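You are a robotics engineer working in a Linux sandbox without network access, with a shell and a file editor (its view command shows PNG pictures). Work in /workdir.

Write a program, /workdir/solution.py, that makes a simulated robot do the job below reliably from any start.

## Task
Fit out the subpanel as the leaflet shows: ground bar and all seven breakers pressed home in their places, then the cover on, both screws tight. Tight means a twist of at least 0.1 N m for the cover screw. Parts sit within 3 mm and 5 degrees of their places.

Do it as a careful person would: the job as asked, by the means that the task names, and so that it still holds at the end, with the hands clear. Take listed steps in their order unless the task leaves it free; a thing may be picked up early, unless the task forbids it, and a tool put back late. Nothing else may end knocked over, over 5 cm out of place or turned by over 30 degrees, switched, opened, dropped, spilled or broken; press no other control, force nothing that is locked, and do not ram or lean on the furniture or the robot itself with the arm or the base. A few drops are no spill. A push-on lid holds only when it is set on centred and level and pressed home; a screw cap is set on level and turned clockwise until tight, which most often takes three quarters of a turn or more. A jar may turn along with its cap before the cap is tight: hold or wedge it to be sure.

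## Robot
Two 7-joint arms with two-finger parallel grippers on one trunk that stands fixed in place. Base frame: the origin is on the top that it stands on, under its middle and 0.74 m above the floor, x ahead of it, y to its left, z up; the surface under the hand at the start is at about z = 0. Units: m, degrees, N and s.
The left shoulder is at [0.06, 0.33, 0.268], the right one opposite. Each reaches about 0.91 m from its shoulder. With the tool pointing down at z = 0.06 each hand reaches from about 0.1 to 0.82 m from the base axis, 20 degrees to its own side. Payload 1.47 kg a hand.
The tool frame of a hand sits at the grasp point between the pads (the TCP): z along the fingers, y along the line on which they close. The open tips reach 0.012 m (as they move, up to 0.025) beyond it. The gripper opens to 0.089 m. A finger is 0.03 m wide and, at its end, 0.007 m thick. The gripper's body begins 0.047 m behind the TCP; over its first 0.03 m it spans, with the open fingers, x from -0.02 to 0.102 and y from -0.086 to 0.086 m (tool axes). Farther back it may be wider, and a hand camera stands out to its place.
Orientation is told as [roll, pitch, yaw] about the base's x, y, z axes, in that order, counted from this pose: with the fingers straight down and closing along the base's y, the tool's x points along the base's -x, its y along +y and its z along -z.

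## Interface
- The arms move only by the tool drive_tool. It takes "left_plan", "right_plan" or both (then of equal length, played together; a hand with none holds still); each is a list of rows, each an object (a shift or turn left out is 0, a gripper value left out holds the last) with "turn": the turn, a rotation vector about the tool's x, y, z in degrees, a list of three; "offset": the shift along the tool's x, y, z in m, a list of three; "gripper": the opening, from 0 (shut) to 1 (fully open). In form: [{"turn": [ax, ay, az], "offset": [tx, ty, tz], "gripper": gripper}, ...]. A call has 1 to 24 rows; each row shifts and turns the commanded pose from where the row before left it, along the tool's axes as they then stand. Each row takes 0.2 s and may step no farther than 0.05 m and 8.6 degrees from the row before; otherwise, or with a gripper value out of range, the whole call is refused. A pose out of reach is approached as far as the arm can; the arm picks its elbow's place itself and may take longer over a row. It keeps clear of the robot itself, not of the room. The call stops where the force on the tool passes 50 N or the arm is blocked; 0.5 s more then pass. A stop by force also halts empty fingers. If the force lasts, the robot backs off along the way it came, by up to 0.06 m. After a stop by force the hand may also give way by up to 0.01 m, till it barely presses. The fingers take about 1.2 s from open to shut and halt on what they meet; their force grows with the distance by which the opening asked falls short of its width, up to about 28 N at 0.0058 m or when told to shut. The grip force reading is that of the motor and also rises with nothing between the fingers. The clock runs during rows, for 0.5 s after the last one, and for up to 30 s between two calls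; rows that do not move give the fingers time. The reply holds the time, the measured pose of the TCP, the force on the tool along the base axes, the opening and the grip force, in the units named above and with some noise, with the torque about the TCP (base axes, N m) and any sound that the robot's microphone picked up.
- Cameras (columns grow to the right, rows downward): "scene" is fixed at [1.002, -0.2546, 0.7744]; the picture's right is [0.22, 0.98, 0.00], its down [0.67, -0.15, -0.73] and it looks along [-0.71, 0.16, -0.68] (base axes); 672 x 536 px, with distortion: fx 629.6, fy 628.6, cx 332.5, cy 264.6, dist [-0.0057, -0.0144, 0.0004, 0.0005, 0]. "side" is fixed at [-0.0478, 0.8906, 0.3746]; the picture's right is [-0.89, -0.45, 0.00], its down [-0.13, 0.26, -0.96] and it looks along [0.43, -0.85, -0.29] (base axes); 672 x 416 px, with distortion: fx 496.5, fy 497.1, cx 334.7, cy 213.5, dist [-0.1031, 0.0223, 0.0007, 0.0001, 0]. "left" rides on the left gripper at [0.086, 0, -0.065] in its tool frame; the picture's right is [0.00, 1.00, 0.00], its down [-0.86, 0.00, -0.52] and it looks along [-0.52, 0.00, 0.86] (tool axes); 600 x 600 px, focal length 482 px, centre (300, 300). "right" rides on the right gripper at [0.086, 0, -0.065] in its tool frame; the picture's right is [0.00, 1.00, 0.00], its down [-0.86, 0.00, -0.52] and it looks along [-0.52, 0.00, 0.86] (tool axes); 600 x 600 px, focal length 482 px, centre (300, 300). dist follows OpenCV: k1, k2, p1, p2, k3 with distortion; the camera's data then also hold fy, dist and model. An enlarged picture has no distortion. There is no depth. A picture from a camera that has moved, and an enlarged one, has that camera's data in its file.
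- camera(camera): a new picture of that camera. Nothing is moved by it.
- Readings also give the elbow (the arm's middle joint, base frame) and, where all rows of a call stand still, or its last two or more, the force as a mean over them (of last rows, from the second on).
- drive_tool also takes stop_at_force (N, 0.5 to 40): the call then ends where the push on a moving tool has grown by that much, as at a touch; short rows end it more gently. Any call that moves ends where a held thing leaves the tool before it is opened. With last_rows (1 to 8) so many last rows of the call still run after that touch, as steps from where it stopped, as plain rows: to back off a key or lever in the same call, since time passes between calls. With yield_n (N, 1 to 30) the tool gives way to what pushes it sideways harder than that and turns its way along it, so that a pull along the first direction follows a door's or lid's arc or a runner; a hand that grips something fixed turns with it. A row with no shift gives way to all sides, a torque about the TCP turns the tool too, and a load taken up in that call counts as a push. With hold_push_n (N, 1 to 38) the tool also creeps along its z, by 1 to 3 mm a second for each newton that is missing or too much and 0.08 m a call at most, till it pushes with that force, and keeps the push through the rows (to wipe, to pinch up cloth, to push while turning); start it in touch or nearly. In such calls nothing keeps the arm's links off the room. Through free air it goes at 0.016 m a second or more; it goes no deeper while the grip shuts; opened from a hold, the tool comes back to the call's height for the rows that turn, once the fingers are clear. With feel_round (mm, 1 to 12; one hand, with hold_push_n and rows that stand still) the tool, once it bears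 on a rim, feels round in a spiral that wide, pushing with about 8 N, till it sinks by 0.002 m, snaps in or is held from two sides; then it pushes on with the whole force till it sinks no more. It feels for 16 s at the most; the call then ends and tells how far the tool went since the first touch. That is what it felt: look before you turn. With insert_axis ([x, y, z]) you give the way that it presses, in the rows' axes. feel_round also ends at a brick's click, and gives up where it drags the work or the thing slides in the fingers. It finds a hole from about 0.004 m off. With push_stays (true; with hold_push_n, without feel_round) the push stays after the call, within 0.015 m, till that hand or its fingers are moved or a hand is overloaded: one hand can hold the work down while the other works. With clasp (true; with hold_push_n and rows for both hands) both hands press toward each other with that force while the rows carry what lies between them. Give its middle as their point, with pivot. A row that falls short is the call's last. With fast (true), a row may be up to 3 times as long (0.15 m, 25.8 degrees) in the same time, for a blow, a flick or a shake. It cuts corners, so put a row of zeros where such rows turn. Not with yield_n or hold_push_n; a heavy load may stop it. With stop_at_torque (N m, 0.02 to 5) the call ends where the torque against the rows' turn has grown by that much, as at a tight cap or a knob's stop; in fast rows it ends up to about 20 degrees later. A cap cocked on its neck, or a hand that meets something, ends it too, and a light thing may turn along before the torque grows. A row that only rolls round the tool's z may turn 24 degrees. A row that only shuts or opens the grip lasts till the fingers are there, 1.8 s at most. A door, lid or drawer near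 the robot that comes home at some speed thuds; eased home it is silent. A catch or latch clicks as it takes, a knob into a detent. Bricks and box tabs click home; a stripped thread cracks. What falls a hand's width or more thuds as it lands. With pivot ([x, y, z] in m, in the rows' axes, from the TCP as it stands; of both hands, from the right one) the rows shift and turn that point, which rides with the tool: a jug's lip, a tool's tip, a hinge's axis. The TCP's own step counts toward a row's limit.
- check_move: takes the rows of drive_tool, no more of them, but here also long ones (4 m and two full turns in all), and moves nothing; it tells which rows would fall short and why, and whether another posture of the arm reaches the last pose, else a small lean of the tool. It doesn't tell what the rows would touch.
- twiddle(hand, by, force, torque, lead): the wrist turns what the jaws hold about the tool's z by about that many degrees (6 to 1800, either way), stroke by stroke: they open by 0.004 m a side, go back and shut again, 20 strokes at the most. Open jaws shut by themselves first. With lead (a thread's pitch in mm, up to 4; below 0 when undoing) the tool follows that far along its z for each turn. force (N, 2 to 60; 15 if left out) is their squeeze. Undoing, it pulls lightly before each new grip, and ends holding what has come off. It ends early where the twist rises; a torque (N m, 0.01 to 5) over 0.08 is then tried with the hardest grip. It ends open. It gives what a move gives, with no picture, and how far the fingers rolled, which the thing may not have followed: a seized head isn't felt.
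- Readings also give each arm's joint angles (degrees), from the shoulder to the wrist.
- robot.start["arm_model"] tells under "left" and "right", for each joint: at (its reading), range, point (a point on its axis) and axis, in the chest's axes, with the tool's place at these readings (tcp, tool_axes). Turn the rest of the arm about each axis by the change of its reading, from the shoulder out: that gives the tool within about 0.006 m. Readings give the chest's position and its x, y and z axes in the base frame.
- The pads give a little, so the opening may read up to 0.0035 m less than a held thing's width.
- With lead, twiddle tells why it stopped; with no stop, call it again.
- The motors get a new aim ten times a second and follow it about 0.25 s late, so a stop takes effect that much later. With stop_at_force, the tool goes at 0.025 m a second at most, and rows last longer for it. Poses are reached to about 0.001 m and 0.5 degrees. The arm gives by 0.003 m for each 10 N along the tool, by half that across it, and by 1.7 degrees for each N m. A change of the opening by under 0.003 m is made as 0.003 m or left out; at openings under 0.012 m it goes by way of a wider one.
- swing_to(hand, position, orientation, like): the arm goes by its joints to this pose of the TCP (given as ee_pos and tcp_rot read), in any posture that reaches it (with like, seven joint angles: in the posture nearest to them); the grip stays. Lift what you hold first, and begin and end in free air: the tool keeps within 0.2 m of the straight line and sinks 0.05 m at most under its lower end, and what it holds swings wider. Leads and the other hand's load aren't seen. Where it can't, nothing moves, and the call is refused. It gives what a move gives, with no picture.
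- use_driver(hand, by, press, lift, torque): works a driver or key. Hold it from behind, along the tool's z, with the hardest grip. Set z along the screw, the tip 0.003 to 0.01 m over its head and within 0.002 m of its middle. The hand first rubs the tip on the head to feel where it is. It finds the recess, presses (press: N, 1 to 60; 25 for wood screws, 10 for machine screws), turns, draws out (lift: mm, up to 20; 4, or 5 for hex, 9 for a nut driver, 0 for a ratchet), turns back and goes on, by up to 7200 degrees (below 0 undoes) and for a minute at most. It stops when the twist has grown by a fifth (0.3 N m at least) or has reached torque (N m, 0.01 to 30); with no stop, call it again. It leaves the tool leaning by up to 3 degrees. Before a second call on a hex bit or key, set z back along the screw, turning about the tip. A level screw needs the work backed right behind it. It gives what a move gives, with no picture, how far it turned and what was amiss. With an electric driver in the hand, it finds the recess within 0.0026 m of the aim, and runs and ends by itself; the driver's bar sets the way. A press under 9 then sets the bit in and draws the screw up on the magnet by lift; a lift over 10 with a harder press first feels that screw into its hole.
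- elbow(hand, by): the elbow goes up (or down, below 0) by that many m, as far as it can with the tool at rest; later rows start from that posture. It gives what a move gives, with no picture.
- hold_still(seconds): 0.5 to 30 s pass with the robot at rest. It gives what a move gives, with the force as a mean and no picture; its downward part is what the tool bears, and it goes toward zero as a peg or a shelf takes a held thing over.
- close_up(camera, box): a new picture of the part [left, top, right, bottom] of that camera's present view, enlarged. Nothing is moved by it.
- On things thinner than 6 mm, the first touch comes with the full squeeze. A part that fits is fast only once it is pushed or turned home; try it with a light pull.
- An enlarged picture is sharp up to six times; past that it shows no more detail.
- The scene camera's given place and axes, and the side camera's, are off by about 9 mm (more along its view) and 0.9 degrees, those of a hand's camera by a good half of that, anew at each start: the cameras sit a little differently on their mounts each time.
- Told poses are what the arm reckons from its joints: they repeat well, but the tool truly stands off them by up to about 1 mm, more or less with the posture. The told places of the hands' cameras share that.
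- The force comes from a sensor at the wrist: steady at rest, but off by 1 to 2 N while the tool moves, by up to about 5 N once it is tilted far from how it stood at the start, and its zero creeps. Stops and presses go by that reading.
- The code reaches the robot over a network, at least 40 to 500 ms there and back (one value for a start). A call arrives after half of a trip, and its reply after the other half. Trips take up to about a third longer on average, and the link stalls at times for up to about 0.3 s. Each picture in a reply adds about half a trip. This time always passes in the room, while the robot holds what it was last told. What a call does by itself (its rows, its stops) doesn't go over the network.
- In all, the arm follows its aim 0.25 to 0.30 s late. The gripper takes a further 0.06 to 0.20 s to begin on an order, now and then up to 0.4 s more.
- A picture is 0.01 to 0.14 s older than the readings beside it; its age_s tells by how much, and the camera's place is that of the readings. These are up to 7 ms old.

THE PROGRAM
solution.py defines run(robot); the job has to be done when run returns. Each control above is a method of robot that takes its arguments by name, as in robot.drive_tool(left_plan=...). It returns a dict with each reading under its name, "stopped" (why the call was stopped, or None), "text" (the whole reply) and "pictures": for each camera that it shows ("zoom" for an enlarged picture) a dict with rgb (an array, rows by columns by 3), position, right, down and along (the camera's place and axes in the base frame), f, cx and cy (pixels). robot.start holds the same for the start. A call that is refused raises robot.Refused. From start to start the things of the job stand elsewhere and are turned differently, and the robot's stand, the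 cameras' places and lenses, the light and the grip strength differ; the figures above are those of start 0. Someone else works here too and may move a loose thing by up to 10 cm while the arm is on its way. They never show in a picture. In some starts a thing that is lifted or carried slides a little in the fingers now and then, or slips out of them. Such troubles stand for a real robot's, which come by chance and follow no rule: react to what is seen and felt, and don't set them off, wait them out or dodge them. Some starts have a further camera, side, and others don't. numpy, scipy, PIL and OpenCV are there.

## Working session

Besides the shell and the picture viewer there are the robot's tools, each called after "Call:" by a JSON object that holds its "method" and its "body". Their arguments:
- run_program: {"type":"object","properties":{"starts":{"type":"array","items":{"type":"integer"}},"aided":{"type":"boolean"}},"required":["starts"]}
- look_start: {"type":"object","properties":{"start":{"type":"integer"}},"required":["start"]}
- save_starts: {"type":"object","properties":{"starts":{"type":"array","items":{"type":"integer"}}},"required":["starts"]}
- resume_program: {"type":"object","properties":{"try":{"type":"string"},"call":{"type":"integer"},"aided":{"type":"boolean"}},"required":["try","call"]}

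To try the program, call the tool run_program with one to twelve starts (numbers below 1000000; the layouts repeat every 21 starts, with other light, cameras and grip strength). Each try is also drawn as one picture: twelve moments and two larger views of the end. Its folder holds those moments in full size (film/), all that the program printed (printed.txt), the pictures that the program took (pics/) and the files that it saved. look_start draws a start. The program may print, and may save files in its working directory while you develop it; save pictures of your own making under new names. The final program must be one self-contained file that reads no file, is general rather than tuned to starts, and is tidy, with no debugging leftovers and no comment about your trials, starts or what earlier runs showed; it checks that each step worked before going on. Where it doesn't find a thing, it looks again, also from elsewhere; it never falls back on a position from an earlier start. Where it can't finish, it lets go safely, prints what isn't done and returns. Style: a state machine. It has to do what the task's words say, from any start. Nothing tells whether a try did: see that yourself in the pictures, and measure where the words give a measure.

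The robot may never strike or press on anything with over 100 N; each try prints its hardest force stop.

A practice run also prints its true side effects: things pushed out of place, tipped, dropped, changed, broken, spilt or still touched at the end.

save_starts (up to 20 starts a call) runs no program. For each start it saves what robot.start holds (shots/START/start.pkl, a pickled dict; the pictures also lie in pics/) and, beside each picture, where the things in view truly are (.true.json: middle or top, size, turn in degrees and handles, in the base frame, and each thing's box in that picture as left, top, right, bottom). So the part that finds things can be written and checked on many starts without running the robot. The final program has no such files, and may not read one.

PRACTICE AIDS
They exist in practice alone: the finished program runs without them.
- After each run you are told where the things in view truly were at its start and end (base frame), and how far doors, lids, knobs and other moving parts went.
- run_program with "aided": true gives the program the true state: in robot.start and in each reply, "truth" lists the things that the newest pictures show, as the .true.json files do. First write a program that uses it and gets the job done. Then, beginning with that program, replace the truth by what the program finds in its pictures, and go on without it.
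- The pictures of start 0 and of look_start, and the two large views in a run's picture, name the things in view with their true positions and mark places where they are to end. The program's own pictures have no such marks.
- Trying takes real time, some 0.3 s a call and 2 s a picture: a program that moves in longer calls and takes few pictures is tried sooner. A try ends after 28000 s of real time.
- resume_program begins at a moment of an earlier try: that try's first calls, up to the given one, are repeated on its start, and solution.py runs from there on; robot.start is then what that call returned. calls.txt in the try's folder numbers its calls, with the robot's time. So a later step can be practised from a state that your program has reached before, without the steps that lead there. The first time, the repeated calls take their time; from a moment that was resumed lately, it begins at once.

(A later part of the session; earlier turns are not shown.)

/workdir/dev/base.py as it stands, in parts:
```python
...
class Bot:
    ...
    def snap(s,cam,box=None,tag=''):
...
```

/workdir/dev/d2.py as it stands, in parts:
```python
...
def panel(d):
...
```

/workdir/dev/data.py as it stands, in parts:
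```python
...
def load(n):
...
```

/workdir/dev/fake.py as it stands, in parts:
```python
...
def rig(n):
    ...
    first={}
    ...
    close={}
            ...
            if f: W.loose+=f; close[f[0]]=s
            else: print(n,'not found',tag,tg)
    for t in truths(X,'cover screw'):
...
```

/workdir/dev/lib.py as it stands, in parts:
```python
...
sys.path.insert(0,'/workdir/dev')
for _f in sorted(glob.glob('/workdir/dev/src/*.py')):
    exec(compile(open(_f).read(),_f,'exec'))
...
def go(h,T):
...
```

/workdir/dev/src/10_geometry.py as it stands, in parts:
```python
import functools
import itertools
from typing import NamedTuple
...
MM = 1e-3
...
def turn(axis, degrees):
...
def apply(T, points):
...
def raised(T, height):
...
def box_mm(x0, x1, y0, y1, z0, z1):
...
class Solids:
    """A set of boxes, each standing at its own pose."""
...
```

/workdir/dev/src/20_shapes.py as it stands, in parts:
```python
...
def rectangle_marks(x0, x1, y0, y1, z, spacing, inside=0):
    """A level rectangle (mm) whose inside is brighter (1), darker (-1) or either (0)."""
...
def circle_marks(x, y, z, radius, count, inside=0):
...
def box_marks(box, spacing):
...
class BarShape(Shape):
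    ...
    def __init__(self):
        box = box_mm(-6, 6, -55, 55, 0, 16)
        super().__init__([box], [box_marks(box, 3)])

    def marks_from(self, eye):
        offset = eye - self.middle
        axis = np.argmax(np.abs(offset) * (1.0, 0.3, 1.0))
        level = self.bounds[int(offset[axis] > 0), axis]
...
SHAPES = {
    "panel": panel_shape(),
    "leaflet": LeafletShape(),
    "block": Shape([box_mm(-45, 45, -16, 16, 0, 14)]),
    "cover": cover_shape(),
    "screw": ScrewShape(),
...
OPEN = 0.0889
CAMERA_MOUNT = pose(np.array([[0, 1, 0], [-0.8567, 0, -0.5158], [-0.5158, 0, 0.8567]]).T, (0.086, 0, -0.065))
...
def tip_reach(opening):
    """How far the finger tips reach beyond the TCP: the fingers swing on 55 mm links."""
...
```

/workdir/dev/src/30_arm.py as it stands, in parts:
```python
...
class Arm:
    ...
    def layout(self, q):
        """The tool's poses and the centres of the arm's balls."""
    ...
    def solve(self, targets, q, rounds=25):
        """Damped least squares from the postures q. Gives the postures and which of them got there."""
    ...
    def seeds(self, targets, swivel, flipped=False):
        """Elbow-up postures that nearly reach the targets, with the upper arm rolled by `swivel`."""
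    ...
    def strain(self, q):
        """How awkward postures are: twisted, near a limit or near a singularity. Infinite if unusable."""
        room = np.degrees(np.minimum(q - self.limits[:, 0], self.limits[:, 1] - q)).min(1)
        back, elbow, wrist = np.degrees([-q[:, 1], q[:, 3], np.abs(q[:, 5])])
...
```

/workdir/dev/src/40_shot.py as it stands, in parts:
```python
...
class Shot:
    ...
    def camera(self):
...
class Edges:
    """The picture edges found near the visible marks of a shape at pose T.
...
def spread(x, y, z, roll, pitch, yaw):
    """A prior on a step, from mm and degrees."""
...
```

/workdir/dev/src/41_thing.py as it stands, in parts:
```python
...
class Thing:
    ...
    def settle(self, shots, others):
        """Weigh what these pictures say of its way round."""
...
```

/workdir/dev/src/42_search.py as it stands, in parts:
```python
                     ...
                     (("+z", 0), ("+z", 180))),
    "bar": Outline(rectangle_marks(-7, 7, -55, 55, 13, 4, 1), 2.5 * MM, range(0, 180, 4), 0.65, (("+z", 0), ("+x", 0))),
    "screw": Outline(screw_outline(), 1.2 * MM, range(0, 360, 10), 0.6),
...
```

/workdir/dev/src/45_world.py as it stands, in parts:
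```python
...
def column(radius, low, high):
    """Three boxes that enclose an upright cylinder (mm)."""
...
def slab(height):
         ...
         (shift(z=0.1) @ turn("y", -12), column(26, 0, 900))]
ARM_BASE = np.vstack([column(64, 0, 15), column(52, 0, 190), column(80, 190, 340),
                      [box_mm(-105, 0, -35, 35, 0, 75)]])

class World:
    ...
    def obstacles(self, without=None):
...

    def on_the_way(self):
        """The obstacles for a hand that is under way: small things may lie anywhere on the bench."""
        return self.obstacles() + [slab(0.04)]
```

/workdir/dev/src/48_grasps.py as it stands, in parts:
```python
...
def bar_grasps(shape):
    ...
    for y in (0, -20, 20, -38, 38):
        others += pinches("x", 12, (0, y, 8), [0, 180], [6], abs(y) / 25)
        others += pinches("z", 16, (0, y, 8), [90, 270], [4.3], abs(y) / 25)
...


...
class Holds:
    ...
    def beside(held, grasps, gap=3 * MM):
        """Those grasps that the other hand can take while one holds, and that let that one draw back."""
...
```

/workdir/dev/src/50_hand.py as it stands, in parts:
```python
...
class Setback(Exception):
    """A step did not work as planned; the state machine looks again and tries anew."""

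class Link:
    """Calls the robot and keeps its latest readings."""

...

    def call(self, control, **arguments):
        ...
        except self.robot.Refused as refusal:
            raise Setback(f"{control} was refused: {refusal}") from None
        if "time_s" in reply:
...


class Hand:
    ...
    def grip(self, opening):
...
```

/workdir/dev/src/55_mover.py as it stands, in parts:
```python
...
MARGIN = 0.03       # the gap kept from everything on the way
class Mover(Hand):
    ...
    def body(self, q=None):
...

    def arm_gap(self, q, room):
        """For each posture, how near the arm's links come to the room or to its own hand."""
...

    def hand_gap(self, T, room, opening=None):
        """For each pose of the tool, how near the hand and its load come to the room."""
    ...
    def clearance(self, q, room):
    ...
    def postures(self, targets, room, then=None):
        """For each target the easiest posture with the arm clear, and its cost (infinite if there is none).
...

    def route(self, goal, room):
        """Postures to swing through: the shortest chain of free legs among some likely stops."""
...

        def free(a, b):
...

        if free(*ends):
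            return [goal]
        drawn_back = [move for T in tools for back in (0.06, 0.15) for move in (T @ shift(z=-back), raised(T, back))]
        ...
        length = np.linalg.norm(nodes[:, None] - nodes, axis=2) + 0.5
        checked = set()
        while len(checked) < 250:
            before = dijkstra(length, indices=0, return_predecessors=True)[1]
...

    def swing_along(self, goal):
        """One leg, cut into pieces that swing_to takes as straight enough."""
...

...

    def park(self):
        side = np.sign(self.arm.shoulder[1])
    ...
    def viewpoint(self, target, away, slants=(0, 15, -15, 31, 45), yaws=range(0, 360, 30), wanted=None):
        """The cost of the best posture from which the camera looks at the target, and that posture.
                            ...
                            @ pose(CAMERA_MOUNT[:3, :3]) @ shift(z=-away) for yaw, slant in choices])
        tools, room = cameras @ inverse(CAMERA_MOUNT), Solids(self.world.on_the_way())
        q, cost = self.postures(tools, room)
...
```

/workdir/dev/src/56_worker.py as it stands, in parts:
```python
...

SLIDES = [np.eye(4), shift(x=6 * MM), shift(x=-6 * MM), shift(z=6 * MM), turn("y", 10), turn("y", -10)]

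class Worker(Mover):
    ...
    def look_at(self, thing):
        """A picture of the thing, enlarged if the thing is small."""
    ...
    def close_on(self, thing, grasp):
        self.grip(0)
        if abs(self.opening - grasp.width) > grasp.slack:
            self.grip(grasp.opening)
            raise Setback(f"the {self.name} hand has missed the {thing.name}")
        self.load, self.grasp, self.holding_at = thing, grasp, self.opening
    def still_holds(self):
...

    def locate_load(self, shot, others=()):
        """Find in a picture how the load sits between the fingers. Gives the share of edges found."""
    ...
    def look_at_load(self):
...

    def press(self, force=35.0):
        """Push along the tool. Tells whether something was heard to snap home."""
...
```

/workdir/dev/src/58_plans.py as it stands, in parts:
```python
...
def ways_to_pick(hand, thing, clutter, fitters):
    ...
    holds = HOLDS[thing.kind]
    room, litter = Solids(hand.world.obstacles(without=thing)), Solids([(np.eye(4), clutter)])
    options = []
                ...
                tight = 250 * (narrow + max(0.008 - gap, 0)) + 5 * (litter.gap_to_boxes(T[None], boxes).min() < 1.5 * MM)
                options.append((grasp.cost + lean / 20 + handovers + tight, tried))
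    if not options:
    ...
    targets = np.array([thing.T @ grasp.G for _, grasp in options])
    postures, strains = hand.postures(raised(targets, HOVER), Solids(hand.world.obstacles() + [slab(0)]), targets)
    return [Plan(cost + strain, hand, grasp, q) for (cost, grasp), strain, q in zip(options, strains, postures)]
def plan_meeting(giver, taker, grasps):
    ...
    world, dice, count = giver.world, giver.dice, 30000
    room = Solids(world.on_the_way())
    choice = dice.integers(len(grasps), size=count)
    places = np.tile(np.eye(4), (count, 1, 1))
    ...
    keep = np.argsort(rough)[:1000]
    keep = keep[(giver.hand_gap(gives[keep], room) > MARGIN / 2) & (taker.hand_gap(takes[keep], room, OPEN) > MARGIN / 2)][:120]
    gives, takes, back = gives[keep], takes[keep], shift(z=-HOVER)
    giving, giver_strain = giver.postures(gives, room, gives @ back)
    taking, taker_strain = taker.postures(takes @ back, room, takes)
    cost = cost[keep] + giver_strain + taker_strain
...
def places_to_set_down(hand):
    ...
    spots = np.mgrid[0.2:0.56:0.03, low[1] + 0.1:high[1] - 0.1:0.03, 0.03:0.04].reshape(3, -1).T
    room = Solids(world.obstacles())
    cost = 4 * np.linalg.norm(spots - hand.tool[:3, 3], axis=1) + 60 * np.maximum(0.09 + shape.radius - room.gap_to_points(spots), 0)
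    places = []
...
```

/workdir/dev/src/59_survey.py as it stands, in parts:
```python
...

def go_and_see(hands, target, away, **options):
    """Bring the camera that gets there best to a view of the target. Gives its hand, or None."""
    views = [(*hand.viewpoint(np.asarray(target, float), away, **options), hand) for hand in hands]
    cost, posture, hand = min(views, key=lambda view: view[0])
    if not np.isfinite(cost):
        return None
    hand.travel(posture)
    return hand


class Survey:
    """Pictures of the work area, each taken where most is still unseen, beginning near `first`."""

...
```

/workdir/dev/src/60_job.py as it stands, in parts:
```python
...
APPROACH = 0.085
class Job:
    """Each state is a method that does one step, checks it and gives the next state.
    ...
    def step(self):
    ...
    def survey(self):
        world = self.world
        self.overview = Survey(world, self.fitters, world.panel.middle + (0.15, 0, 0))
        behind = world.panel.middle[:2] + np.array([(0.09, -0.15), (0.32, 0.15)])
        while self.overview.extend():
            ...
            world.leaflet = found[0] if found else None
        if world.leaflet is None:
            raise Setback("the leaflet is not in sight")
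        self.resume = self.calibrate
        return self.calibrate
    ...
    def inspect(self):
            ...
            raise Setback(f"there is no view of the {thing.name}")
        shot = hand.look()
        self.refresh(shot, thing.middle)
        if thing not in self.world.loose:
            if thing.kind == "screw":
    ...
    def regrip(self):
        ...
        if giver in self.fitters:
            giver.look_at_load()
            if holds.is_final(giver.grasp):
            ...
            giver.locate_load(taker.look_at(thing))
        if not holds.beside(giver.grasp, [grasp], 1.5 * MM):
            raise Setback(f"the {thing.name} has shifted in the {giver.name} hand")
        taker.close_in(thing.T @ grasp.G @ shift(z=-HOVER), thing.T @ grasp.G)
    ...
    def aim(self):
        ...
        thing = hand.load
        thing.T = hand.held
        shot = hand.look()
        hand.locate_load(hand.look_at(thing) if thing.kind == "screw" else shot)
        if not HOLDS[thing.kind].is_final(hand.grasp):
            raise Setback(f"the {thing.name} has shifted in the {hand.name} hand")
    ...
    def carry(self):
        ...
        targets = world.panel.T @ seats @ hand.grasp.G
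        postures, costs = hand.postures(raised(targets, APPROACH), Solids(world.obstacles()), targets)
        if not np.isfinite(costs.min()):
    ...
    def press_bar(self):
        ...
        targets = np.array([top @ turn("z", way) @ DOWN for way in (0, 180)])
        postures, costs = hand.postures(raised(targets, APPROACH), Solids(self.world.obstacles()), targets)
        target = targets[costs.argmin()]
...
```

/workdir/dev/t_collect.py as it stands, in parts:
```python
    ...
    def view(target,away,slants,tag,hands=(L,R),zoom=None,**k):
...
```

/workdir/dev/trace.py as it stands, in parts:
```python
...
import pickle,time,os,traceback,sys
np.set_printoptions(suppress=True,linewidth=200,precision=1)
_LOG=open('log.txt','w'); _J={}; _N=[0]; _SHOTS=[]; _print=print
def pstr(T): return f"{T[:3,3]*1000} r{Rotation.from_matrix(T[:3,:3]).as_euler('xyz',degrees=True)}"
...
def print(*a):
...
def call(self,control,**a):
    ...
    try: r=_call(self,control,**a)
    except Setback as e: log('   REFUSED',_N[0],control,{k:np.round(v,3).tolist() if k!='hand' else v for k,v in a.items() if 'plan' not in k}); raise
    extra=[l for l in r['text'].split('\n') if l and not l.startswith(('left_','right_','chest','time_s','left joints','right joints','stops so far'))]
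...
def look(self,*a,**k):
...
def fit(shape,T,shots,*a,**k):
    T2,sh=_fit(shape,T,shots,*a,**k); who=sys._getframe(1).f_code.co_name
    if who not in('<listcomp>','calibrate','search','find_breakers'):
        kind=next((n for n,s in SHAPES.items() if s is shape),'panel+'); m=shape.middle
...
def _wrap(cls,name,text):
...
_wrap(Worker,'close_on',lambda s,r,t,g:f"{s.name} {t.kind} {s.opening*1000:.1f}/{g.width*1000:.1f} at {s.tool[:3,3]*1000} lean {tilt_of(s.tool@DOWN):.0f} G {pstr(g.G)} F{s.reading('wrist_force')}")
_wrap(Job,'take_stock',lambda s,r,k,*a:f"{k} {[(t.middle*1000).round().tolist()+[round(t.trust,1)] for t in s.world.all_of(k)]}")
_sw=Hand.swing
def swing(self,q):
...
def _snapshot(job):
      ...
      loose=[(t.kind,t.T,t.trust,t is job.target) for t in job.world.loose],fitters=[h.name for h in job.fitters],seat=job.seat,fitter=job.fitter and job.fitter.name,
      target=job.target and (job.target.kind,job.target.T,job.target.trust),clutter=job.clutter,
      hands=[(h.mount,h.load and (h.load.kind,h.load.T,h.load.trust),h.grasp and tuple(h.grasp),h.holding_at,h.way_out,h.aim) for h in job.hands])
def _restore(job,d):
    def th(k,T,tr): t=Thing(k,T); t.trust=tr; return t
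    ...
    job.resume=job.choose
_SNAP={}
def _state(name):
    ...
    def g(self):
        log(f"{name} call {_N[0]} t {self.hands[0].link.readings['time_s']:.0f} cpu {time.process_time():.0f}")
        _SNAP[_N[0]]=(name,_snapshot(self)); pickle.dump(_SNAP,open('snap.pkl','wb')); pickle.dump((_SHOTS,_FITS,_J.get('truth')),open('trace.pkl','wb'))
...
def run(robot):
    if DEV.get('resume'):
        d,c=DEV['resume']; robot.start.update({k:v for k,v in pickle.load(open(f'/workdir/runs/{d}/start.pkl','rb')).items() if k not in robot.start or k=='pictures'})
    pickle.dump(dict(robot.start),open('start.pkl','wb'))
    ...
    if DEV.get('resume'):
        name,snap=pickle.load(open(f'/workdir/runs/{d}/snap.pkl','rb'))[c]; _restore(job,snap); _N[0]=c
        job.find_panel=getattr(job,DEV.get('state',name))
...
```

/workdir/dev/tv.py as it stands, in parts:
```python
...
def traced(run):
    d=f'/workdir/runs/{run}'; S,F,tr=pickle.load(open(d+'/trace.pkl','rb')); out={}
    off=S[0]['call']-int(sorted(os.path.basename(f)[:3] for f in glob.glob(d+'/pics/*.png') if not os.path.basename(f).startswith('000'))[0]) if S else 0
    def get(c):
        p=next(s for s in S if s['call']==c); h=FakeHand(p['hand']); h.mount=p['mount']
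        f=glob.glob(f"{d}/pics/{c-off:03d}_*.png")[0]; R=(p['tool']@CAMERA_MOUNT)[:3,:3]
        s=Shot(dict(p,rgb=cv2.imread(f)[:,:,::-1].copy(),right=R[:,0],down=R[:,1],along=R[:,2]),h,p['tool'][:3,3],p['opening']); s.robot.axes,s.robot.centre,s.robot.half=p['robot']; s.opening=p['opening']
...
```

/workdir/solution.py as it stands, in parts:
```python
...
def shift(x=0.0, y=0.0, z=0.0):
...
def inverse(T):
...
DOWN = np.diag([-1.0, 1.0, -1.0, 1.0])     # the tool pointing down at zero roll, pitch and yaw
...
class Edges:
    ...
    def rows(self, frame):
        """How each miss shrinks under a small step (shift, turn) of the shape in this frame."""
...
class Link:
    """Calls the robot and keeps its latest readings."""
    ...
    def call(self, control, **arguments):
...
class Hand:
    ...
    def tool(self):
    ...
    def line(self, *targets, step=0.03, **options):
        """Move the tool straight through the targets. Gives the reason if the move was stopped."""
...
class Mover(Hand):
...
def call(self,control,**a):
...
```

View /workdir/v/a.png

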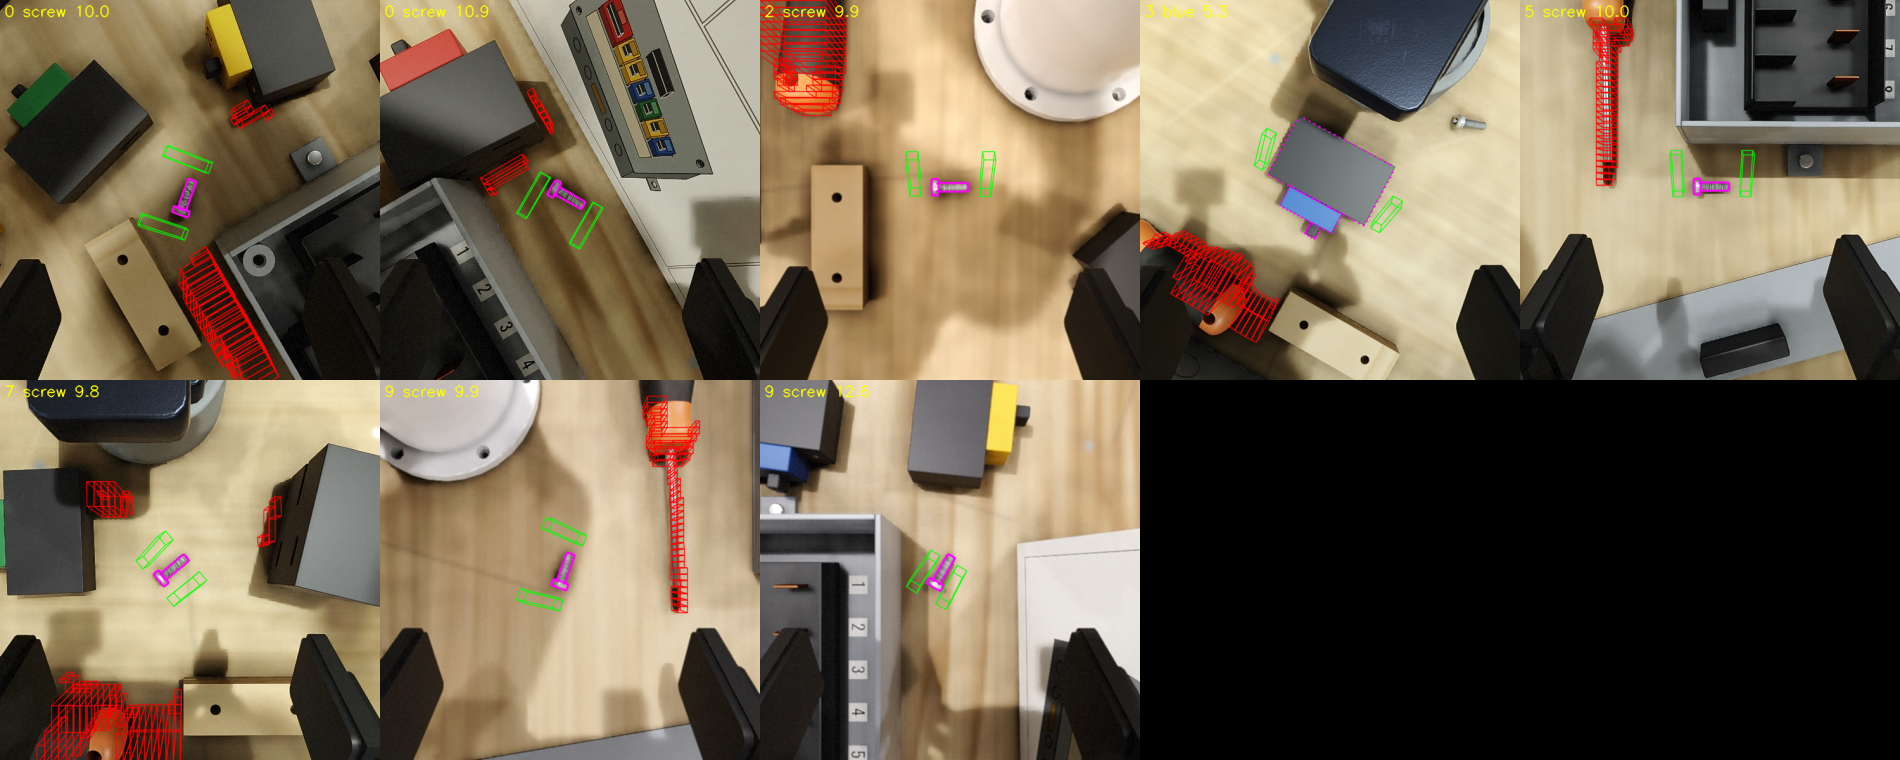

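```bash
cd /workdir/dev; ls ../runs/019_start0/pics/*.png | xargs -n1 basename | tr '\n' ' '; python -c "
import pickle; S,F,t=pickle.load(open('../runs/019_start0/trace.pkl','rb')); print([s['call'] for s in S])"; sed -n '1,8p;60,70p' ../runs/019_start0/calls.txt | cut -c1-150
```

```text
000_left.png 000_right.png 000_scene.png 000_side.png 002_left.png 004_right.png 007_right.png 009_left.png 013_right.png 020_left.png 023_left.png 026_right.png 028_left.png 032_left.png 036_right.png 041_left.png 044_left.png 046_left.png 049_left.png 051_left.png 056_right.png 059_right.png 061_right.png 064_right.png 066_right.png 069_right.png 072_right.png 078_right.png 082_right.png 084_left.png 091_left.png 098_left.png 101_right.png 108_left.png 111_left.png 114_right.png 121_right.png 124_right.png 125_right.png 129_right.png 132_left.png 139_left.png 145_left.png 147_right.png 154_right.png 157_right.png [2, 4, 6, 8, 11, 16, 19, 21, 23, 26, 29, 33, 35, 37, 39, 41, 45, 47, 49, 51, 53, 55, 58, 63, 66, 68, 74, 80, 82, 88, 91, 93, 99, 102, 103, 106, 109, 115, 120, 122, 128, 131]
1 2.0 s swing_to
2 2.1 s camera
3 4.8 s swing_to
4 4.9 s camera
5 7.5 s swing_to
6 7.6 s camera
7 10.7 s swing_to
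8 10.8 s camera
60 119.3 s drive_tool
61 120.8 s drive_tool
62 122.2 s drive_tool
63 122.3 s camera
64 124.6 s drive_tool
65 127.8 s swing_to
66 127.9 s camera
67 132.1 s swing_to
68 132.2 s camera
69 133.1 s drive_tool
70 137.0 s drive_tool
```

```bash
cd /workdir/dev; python - <<'E'
s=open('tv.py').read()
i=s.index("    off=S[0]"); j=s.index("    def get(c)")
s=s[:i]+"    files=sorted(glob.glob(d+'/pics/*.png'),key=lambda f:int(os.path.basename(f).split('_')[0]))[-len(S):]\n"+s[j:]
s=s.replace('''f=glob.glob(f"{d}/pics/{c-off:03d}_*.png")[0]''','''f=files[[s['call'] for s in S].index(c)]''')
open('tv.py','w').write(s)
E
python tv.py 019_start0 68 74 82 99 102 131
```

```text
(no output)
```

View /workdir/v/a.png

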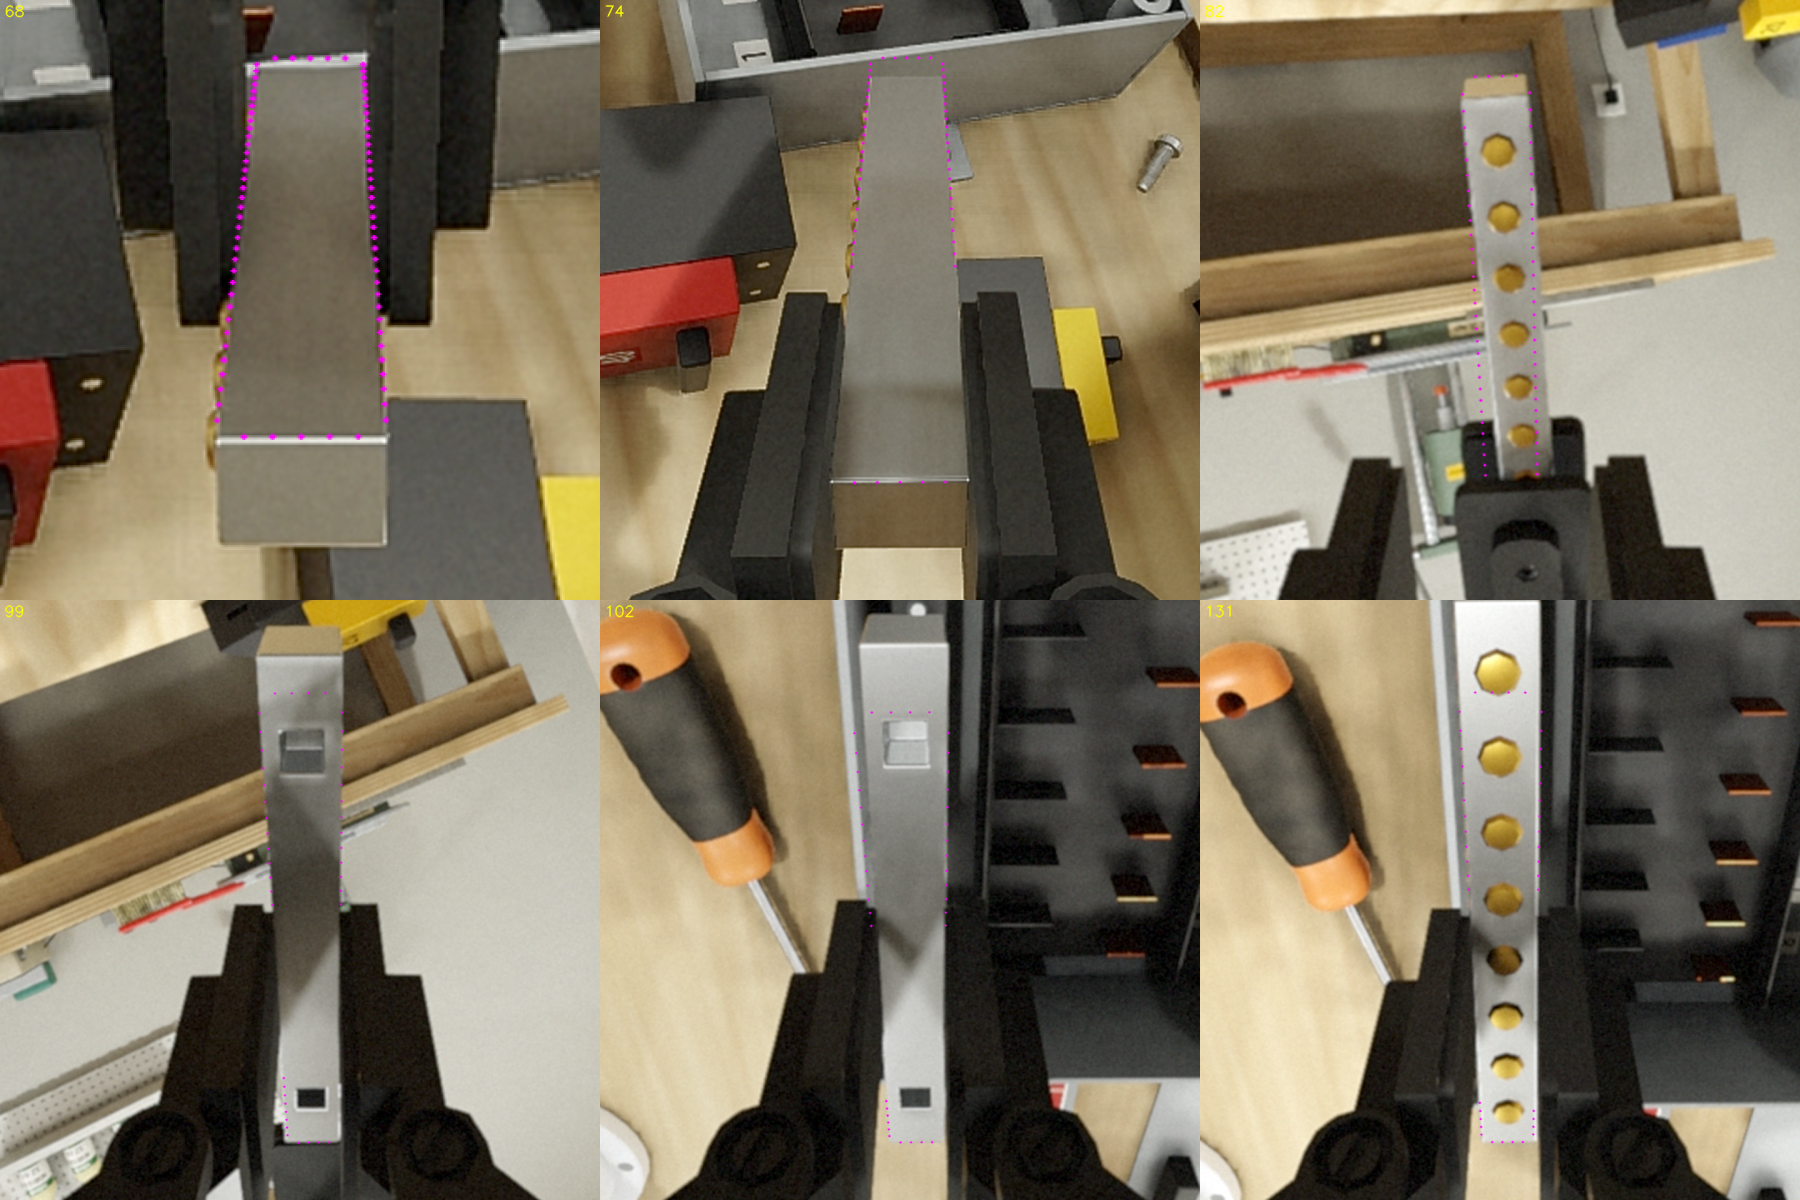

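```bash
cd /workdir/dev; cat > snap.py <<'E'
from tv import *
class FakeRobot:
    class Refused(Exception): pass
    def __init__(s,start): s.start=start
def job_at(run,c=None):
    d=f'/workdir/runs/{run}'; SN=pickle.load(open(d+'/snap.pkl','rb')); c=max(SN) if c is None else c
    job=Job(FakeRobot(pickle.load(open(d+'/start.pkl','rb'))))
    src=open('/workdir/dev/trace.py').read(); ns=dict(globals()); exec(src[src.index('def _restore'):src.index('_SNAP={}')],ns); ns['_restore'](job,SN[c][1])
    if 'readings' in SN[c][1]: job.hands[0].link.readings=SN[c][1]['readings']
    return job
E
cat > d5.py <<'E'
from snap import *
job=job_at('019_start6'); h=job.hands[0]; W=job.world
for yaw in(0,180):
    T=W.panel.T@job.step.seat@turn('z',yaw)@h.grasp.G
    for hh in(APPROACH,0):
        o=[]
        for sw in(0,.7,-.7,1.4,-1.4):
            q,ok=h.arm.solve(raised(T,hh)[None],h.arm.seeds(raised(T,hh)[None],sw)); o.append(f"{int(ok[0])} s{h.arm.strain(q)[0]:.1f} g{h.arm_gap(q,Solids(W.obstacles()))[0]*1000:.0f}/{h.arm_gap(q,Solids())[0]*1000:.0f} {np.degrees(q[0]).round()}")
        print(yaw,hh,*o,sep='\n   ')
E
python d5.py
```

```text
0
   0.085
   1 s0.8 g19/80 [ -2. -50.  -0. 169.  -0.  61.  88.]
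   1 s1.6 g25/80 [ 33. -59. -35. 167. -32.  70. 115.]
   1 s1.5 g27/80 [-37. -59.  35. 167.  31.  69.  61.]
   1 s4.6 g23/80 [ 48. -69. -47. 165. -44.  80. 127.]
   1 s4.5 g-22/80 [-52. -70.  47. 165.  44.  80.  49.]
0
   0
   1 sinf g-22/115 [ -2. -35.  -0. 177.  -1.  37.  88.]
   1 s1.9 g-20/115 [ 28. -41. -42. 175. -39.  45. 114.]
   1 sinf g-20/115 [-33. -41.  42. 175.  38.  45.  62.]
   1 s2.2 g-12/115 [ 45. -56. -62. 172. -58.  60. 128.]
   1 s2.1 g-9/115 [-50. -56.  62. 173.  58.  60.  48.]
180
   0.085
   1 s0.8 g20/81 [ -3. -50.   0. 169.   0.  61. -93.]
   1 s1.4 g25/81 [ 32. -58. -35. 167. -31.  69. -66.]
   1 s1.5 g28/81 [ -38.  -58.   35.  167.   32.   69. -120.]
   1 s4.4 g23/81 [ 47. -69. -47. 165. -44.  80. -54.]
   1 s4.5 g-22/81 [ -53.  -69.   47.  165.   44.   80. -132.]
180
   0
   1 sinf g-21/115 [ -3. -34.   0. 177.   1.  37. -93.]
   1 s1.9 g-19/115 [ 28. -41. -42. 175. -38.  45. -67.]
   1 s1.9 g-19/115 [ -33.  -41.   42.  175.   39.   45. -119.]
   1 s2.1 g-12/115 [ 45. -56. -62. 172. -58.  59. -53.]
   1 s2.2 g-8/115 [ -50.  -56.   62.  172.   58.   60. -133.]
```

```bash
cd /workdir/dev; cat > t_reach.py <<'E'
import sys; sys.path.insert(0,'/workdir/dev')
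from lib import *
def run(robot):
    link=Link(robot); L=Mover(link,'left'); R=Mover(link,'right')
    go(L,shift(.36,.33,.2)@turn('z',90)@DOWN)
    for z in(.03,.067,.15):
        L.aim=None; T0=L.tool; Ts=[shift(x,.33,z)@turn('z',90)@DOWN for x in np.arange(.32,.17,-.01)]; rows=[]
        for a,b in zip([T0]+Ts,Ts): rows.append({'offset':(inverse(a)@b)[:3,3].tolist()})
        r=link.call('check_move',left_plan=rows); print(z,r['text'][:600])
    for x in(.3,.26,.22,.19):
        s=L.line(shift(x,.33,.12)@turn('z',90)@DOWN); print(x,s,L.tool[:3,3],np.degrees(L.q).round())
E
cp t_reach.py ../solution.py
```

```text
(no output)
```

Call:
{"method": "run_program", "body": {"starts": [3]}}

```text
start 3: the program ran to its end; ended at 7 s after 8 calls; force stops 0; side effects: none; picture: runs/020_start3/film.png
truly, at the start (base frame, m): steel cover middle [0.304, -0.36, 0.011], turned 173.0 degrees; red double breaker middle [0.467, 0.086, 0.027], turned 51.0 degrees; yellow breaker middle [0.238, 0.171, 0.013], turned 6.0 degrees; yellow breaker middle [0.465, 0.163, 0.013], turned -168.0 degrees; blue breaker middle [0.116, 0.006, 0.013], turned 98.0 degrees; green breaker middle [0.483, -0.019, 0.013], turned -90.0 degrees; yellow breaker middle [0.225, 0.302, 0.013], turned -178.0 degrees; blue breaker middle [0.333, 0.343, 0.013], turned -38.0 degrees; ground bar middle [0.503, 0.28, 0.006], turned 115.0 degrees; cover screw middle [0.021, 0.077, 0.004], turned 174.0 degrees; cover screw middle [0.39, 0.209, 0.004], turned 33.0 degrees; subpanel leaflet middle [0.624, -0.06, 0.133], turned -90.0 degrees; subpanel screwdriver middle [0.215, -0.102, 0.015], turned -96.0 degrees; screw block middle [0.208, 0.068, 0.007], turned -90.0 degrees
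truly, at the end (base frame, m): steel cover middle [0.304, -0.36, 0.011], turned 173.0 degrees; red double breaker middle [0.467, 0.086, 0.027], turned 51.0 degrees; yellow breaker middle [0.238, 0.171, 0.013], turned 6.0 degrees; yellow breaker middle [0.465, 0.163, 0.013], turned -168.0 degrees; blue breaker middle [0.116, 0.006, 0.013], turned 98.0 degrees; green breaker middle [0.483, -0.019, 0.013], turned -90.0 degrees; yellow breaker middle [0.225, 0.302, 0.013], turned -178.0 degrees; blue breaker middle [0.333, 0.343, 0.013], turned -38.0 degrees; ground bar middle [0.503, 0.28, 0.006], turned 115.0 degrees; cover screw middle [0.021, 0.077, 0.004], turned 174.0 degrees; cover screw middle [0.39, 0.209, 0.004], turned 33.0 degrees; subpanel leaflet middle [0.624, -0.06, 0.133], turned -90.0 degrees; screw block middle [0.208, 0.068, 0.007], turned -90.0 degrees; subpanel screwdriver middle [0.215, -0.102, 0.015], turned -96.0 degrees
0.03 left hand would fall short: row 10, 11, 12, 13, 14, 15 (row 10: joint 4 at its end (1 is at the shoulder); short by 0.01 m and 0.0 degrees; no clear posture reaches the last pose from here)
0.067 left hand would fall short: row 12, 13, 14, 15 (row 12: joint 2, 4 at its end (1 is at the shoulder); short by 0.011 m and 0.0 degrees; no clear posture reaches the last pose from here)
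0.15 left hand would fall short: row 13, 14, 15 (row 13: the arm would meet the robot's body; short by 0.013 m and 0.0 degrees; no clear posture reaches the last pose from here)
0.3 None [0.3  0.33 0.12] [  1. -40.  -2. 170.  -1.  50. -89.]
0.26 None [0.26 0.33 0.12] [  1. -55.  -2. 176.  -2.  58. -89.]
0.22 None [0.22 0.33 0.12] [ 17. -77. -24. 181. -23.  75. -72.]
0.19 None [0.22 0.33 0.12] [ 22. -80. -29. 181. -29.  79. -68.]
```

```bash
cd /workdir/dev; cat > ed.py <<'E'
import glob
def sub(a,b,count=1):
    """replace text in whichever source part holds it"""
    hits=[f for f in sorted(glob.glob('/workdir/dev/src/*.py'))+['/workdir/dev/trace.py'] if a in open(f).read()]
    assert hits,('not found',a[:70])
    n=sum(open(f).read().count(a) for f in hits); assert count is None or n==count,(n,a[:70])
    for f in hits: s=open(f).read(); open(f,'w').write(s.replace(a,b))
def block(start,end,new):
    """replace from start up to (not including) end"""
    hits=[f for f in sorted(glob.glob('/workdir/dev/src/*.py')) if start in open(f).read()]; assert len(hits)==1,(hits,start)
    s=open(hits[0]).read(); assert s.count(start)==1,start; i=s.index(start); j=s.index(end,i+len(start)) if end else len(s); open(hits[0],'w').write(s[:i]+new+s[j:])
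E
python - <<'E'
from ed import *
sub('''        box = box_mm(-6, 6, -55, 55, 0, 16)
        super().__init__([box], [box_marks(box, 3)])
''','''        box = box_mm(-6, 6, -55, 55, 0, 16)
        edges = [box_marks(box, spacing) for spacing in (4, 1.3)]
        super().__init__([box], [edges[0][edges[0][:, 4] != 0], edges[1][edges[1][:, 4] == 0]]
                         + [circle_marks(0, y, 16, 3.1, 6) for y in np.arange(-3.5, 4) * 13.1]
                         + [rectangle_marks(-3.1, 3.1, y - 3.1, y + 3.1, 0, 2) for y in (-40, 40)])
''')
sub('''0.65, (("+z", 0), ("+x", 0))),''','''0.65,
                   (("+z", 0), ("-z", 0), ("+x", 0))),''')
sub('abs(y) / 25','abs(y) / 70',2)
sub('grasp.cost + lean / 20 + handovers + tight','grasp.cost + lean / 20 + 1.3 * handovers + tight')
# own base / partner's shoulder
sub('''ARM_BASE = np.vstack([column(64, 0, 15), column(52, 0, 190), column(80, 190, 340),
                      [box_mm(-105, 0, -35, 35, 0, 75)]])''','''ARM_BASE = np.vstack([column(64, 0, 15), column(52, 0, 150), column(44, 150, 340), [box_mm(-105, 0, -35, 35, 0, 75)]])
SHOULDER = column(105, 160, 380)''')
sub('''    def on_the_way(self):
        """The obstacles for a hand that is under way: small things may lie anywhere on the bench."""
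        return self.obstacles() + [slab(0.04)]

''','')
sub('''    def arm_gap(self, q, room):''','''    def room(self, *more, floor=0.04, without=None):
        """What the arm keeps clear of. Under way it allows for small things anywhere on the bench."""
        shoulder = shift(*self.partner.arm.shoulder[:2]), SHOULDER
        return Solids([*self.world.obstacles(without), shoulder, slab(floor), *more])

    def arm_gap(self, q, room):''')
sub('''tools, room = cameras @ inverse(CAMERA_MOUNT), Solids(self.world.on_the_way())''','''tools, room = cameras @ inverse(CAMERA_MOUNT), self.room()''')
sub('''    room, litter = Solids(hand.world.obstacles(without=thing)), Solids([(np.eye(4), clutter)])''','''    room, litter = hand.room(floor=-0.05, without=thing), Solids([(np.eye(4), clutter)])''')
sub('Solids(hand.world.obstacles() + [slab(0)]), targets)','hand.room(floor=0), targets)')
sub('''    room = Solids(world.on_the_way())
    choice''','''    giver_room, taker_room = giver.room(), taker.room()
    choice''')
sub('''    keep = keep[(giver.hand_gap(gives[keep], room) > MARGIN / 2) & (taker.hand_gap(takes[keep], room, OPEN) > MARGIN / 2)][:120]''','''    gaps = np.minimum(giver.hand_gap(gives[keep], giver_room), taker.hand_gap(takes[keep], taker_room, OPEN))
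    keep = keep[gaps > MARGIN / 2][:120]''')
sub('giver.postures(gives, room,','giver.postures(gives, giver_room,')
sub('taker.postures(takes @ back, room,','taker.postures(takes @ back, taker_room,')
sub('''    room = Solids(world.obstacles())
    cost = 4''','''    room = hand.room(floor=-0.2)
    cost = 4''')
sub('Solids(world.obstacles()), targets)','hand.room(floor=0), targets)',2)
sub('Solids(self.world.obstacles()), targets)','hand.room(floor=0), targets)')
sub('''        room = np.degrees(np.minimum(q - self.limits[:, 0], self.limits[:, 1] - q)).min(1)''','''        spare = (0, 0, 0, 5, 0, 0, 0)       # the elbow may fold nearly to its stop
        room = np.minimum(np.degrees(q - self.limits[:, 0]), np.degrees(self.limits[:, 1] - q) + spare).min(1)''')
block('    def swing_along(self, goal):','    def park(self):','''    def pieces(self, start, goal):
        """One leg, cut into pieces that swing_to takes as straight enough."""
        path = np.linspace(start, goal, 13)
        points = self.arm.layout(path)[0][:, :3, 3]
        bow = np.linalg.norm(points - np.linspace(points[0], points[-1], 13), axis=1).max()
        if bow > 0.15 or min(points[0, 2], points[-1, 2]) - points[:, 2].min() > 0.035:
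            return self.pieces(start, path[6]) + self.pieces(path[6], goal)
        return [goal]

    def follow(self, chain):
        """Swing along a route. Tells whether the arm kept to it, as it may choose other postures."""
        stops = [stop for leg in zip([self.q, *chain], chain) for stop in self.pieces(*leg)]
        for stop in stops:
            self.swing(stop)
            if stop is not stops[-1] and np.abs(self.q - stop).max() > 0.45:
                return False
        return True

    def travel(self, goal, meeting=False):
        """Go to a posture. Unless the hands are to meet, the partner makes way if it has to."""
        if not meeting and self.clearance(goal[None], Solids(self.partner.body()))[0] < MARGIN:
            self.partner.park()
        for attempt in range(3):
            chain = self.route(goal, self.room(*self.partner.body()), detour=attempt == 2)
            try:
                if chain and self.follow(chain):
                    return
            except Refusal:
                chain = None
            if not chain and not meeting:
                self.partner.park()
        raise Refusal(f"the {self.name} arm finds no free way")

''')
sub('''    def route(self, goal, room):''','''    def route(self, goal, room, detour=False):''')
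sub('''        if free(*ends):
            return [goal]''','''        if not detour and free(*ends):
            return [goal]''')
sub('''        checked = set()
''','''        length[0, 1], checked = 0, set()
''')
sub('''class Link:''','''class Refusal(Setback):
    """A move could not be made at all."""


class Link:''')
sub('raise Setback(f"{control} was refused','raise Refusal(f"{control} was refused')
block('def go_and_see(','class Survey','''def go_and_see(hands, target, away, **options):
    """Bring the camera that gets there best to a view of the target. Gives its hand, or None."""
    views = [(*hand.viewpoint(np.asarray(target, float), away, **options), hand) for hand in hands]
    for cost, posture, hand in sorted(views, key=lambda view: view[0]):
        if np.isfinite(cost):
            with contextlib.suppress(Refusal):
                hand.travel(posture)
                return hand
    return None


''')
sub('import functools\n','import contextlib\nimport functools\n')
# in-hand location
block('    def locate_load(self, shot','    def press(','''    def locate_load(self, shot):
        """Where a picture by either hand shows the load, allowing for its having slid between the fingers."""
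        thing = self.load
        if not self.still_holds():
            raise Setback(f"the {thing.name} has left the {self.name} hand")
        pads = self.tool @ shift(z=tip_reach(self.opening) - 5 * MM)
        skew = 2.0 if thing.kind == "screw" else 0.5
        sigma = spread(1, 0.4 if shot.hand is self else 1, 1, skew, 2 * skew, skew)
        pixels = shot.focal * MM / np.linalg.norm(thing.middle - shot.camera[:3, 3])
        radii = np.maximum(pixels * np.array([1.8, 1.2, 0.7, 0.4]), 2)
        thing.T = self.held
        T, share = fit(thing.shape, thing.T, [shot], sigma, pads, radii)
        if share < 0.75:
            starts = [pads @ slide @ inverse(pads) @ thing.T for slide in SLIDES]
            starts += [] if thing.shape.twin is None else [thing.T @ thing.shape.twin]
            slid = max((fit(thing.shape, start, [shot], sigma * (3, 1, 3, 1, 4, 1), pads, (1.7 * radii[0], *radii))
                        for start in starts), key=lambda result: result[1])
            T, share = slid if slid[1] > max(share + 0.15, 0.55) else (T, share)
        if share > 0.4:
            thing.T = T
        if share > 0.7:
            thing.settle([shot], [])
        return thing.T

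    def measure_grasp(self, shot=None):
        self.load.T = self.held
        T = self.locate_load(shot or self.look_at(self.load))
        self.grasp = self.grasp._replace(G=inverse(T) @ self.tool)

''')
sub('''SLIDES = [np.eye(4), shift(x=6 * MM), shift(x=-6 * MM), shift(z=6 * MM), turn("y", 10), turn("y", -10)]''','''SLIDES = [shift(x * MM, 0, z * MM) @ turn("y", pitch)
          for x, z in ((0, 0), (5, 0), (-5, 0), (0, 5), (0, -5)) for pitch in (0, -7, 7)]''')
sub('giver.look_at_load()','giver.measure_grasp()',2)
sub('''        if not holds.beside(giver.grasp, [grasp], 1.5 * MM):
''','''        giver.grasp = giver.grasp._replace(G=inverse(thing.T) @ giver.tool)
        if not holds.beside(giver.grasp, [grasp], 1.0 * MM):
''')
sub('''        thing.T = hand.held
        shot = hand.look()
        hand.locate_load(hand.look_at(thing) if thing.kind == "screw" else shot)
''','''        shot = hand.look()
        hand.measure_grasp(None if thing.kind == "screw" else shot)
''')
sub('''        self.overview = Survey(world, self.fitters, world.panel.middle + (0.15, 0, 0))
''','''        self.overview = self.overview or Survey(world, self.fitters, world.panel.middle + (0.15, 0, 0))
''')
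sub('''        if world.leaflet is None:
            raise''','''        if world.leaflet is None:
            self.overview = None
            raise''')
sub('''        if abs(self.opening - grasp.width) > grasp.slack:
            self.grip(grasp.opening)
            raise Setback(f"the {self.name} hand has missed the {thing.name}")''','''        opening = self.opening
        if abs(opening - grasp.width) > grasp.slack:
            self.grip(grasp.opening)
            raise Setback(f"the {self.name} hand has missed the {thing.name}, closing to {opening / MM:.0f} mm")''')
sub("clutter=job.clutter,\n","clutter=job.clutter,readings={k:v for k,v in job.hands[0].link.readings.items() if k!='pictures'},\n")
sub("np.set_printoptions(suppress=True,linewidth=200,precision=1)\n","np.set_printoptions(suppress=True,linewidth=200,precision=1); import warnings; warnings.simplefilter('ignore')\n")
sub("if who not in('<listcomp>',","if who not in('<genexpr>','<listcomp>',")
sub("_wrap(Job,'take_stock'","_wrap(Worker,'locate_load',lambda s,r,sh:f\"by {sh.hand.name} moved {pstr(inverse(s.tool)@r@s.grasp.G)}\") or _wrap(Job,'take_stock'")
sub("if 'plan' not in k}); raise","if 'plan' not in k},[self.readings[h+'_joint angles'] for h in('left','right')]); raise")
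E
cat > d6.py <<'E'
from tv import *
# head geometry check on a good final-grasp picture
get,S,F=traced('019_start6'); bar=SHAPES['bar']
for c in (72,78,53,42):
    s,fs=get(c); T,sh=fit(bar,fs[0][3],[s],spread(2,2,2,2,2,2),radii=(8,5,3,2)); print(c,sh,pstr(inverse(fs[0][3])@T))
    e=Edges(s,bar,T,4,Solids([(T,bar.boxes)])); p=apply(inverse(T),e.point)*1000; sl=e.slope@T[:3,:3]; d=e.miss[:,None]*sl[:,:2]/(sl[:,:2]**2).sum(1,keepdims=True)*1000
    hd=np.abs(p[:,0])<4; hd&=np.abs(p[:,1])<52; k=np.round(p[:,1]/13.1+3.5)
    if hd.any():
        for kk in np.unique(k[hd]):
            m=hd&(k==kk); o=(p[m,:2]-[0,(kk-3.5)*13.1])/3.1; print('  head',kk,m.sum(),'dr',np.median((d[m]*o).sum(1)).round(2),'dxy',(2*d[m].mean(0)).round(2))
E
python d6.py
```

```text
72 0.6086956521739131 [ 0.04 -0.15  0.24] rpy[-0.39 -0.1   0.04]
  head 4.0 3 dr -0.21 dxy [0.24 0.11]
  head 5.0 2 dr 0.41 dxy [0.38 0.76]
  head 6.0 3 dr 1.3 dxy [0.06 1.4 ]
  head 7.0 2 dr -0.49 dxy [0.02 0.85]
78 0.4772727272727273 [ 0.08 -0.05 -0.07] rpy[-0.04 -0.32 -0.02]
  head 0.0 2 dr 0.03 dxy [-0.02  0.05]
  head 1.0 2 dr 1.49 dxy [-0.03 -2.57]
  head 4.0 2 dr 0.72 dxy [1.05 0.66]
  head 6.0 2 dr 0.87 dxy [0.03 1.51]
  head 7.0 2 dr 0.64 dxy [ 0.01 -1.1 ]
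53 0.6333333333333333 [-0.08 -0.04  0.66] rpy[-1.86  0.34  0.04]
  head 0.0 2 dr -0.76 dxy [ 0.01 -1.32]
  head 6.0 2 dr 1.16 dxy [0.02 2.01]
  head 7.0 3 dr -0.22 dxy [1.03 0.21]
42 1.0 [-0.06 -0.2  -0.06] rpy[ 0.04 -0.28 -0.02]Traceback (most recent call last):
  File "<stdin>", line 18, in <module>
  File "/workdir/dev/ed.py", line 5, in sub
    assert hits,('not found',a[:70])
           ^^^^
AssertionError: ('not found', '    def on_the_way(self):\n        """The obstacles for a hand that is ')
```

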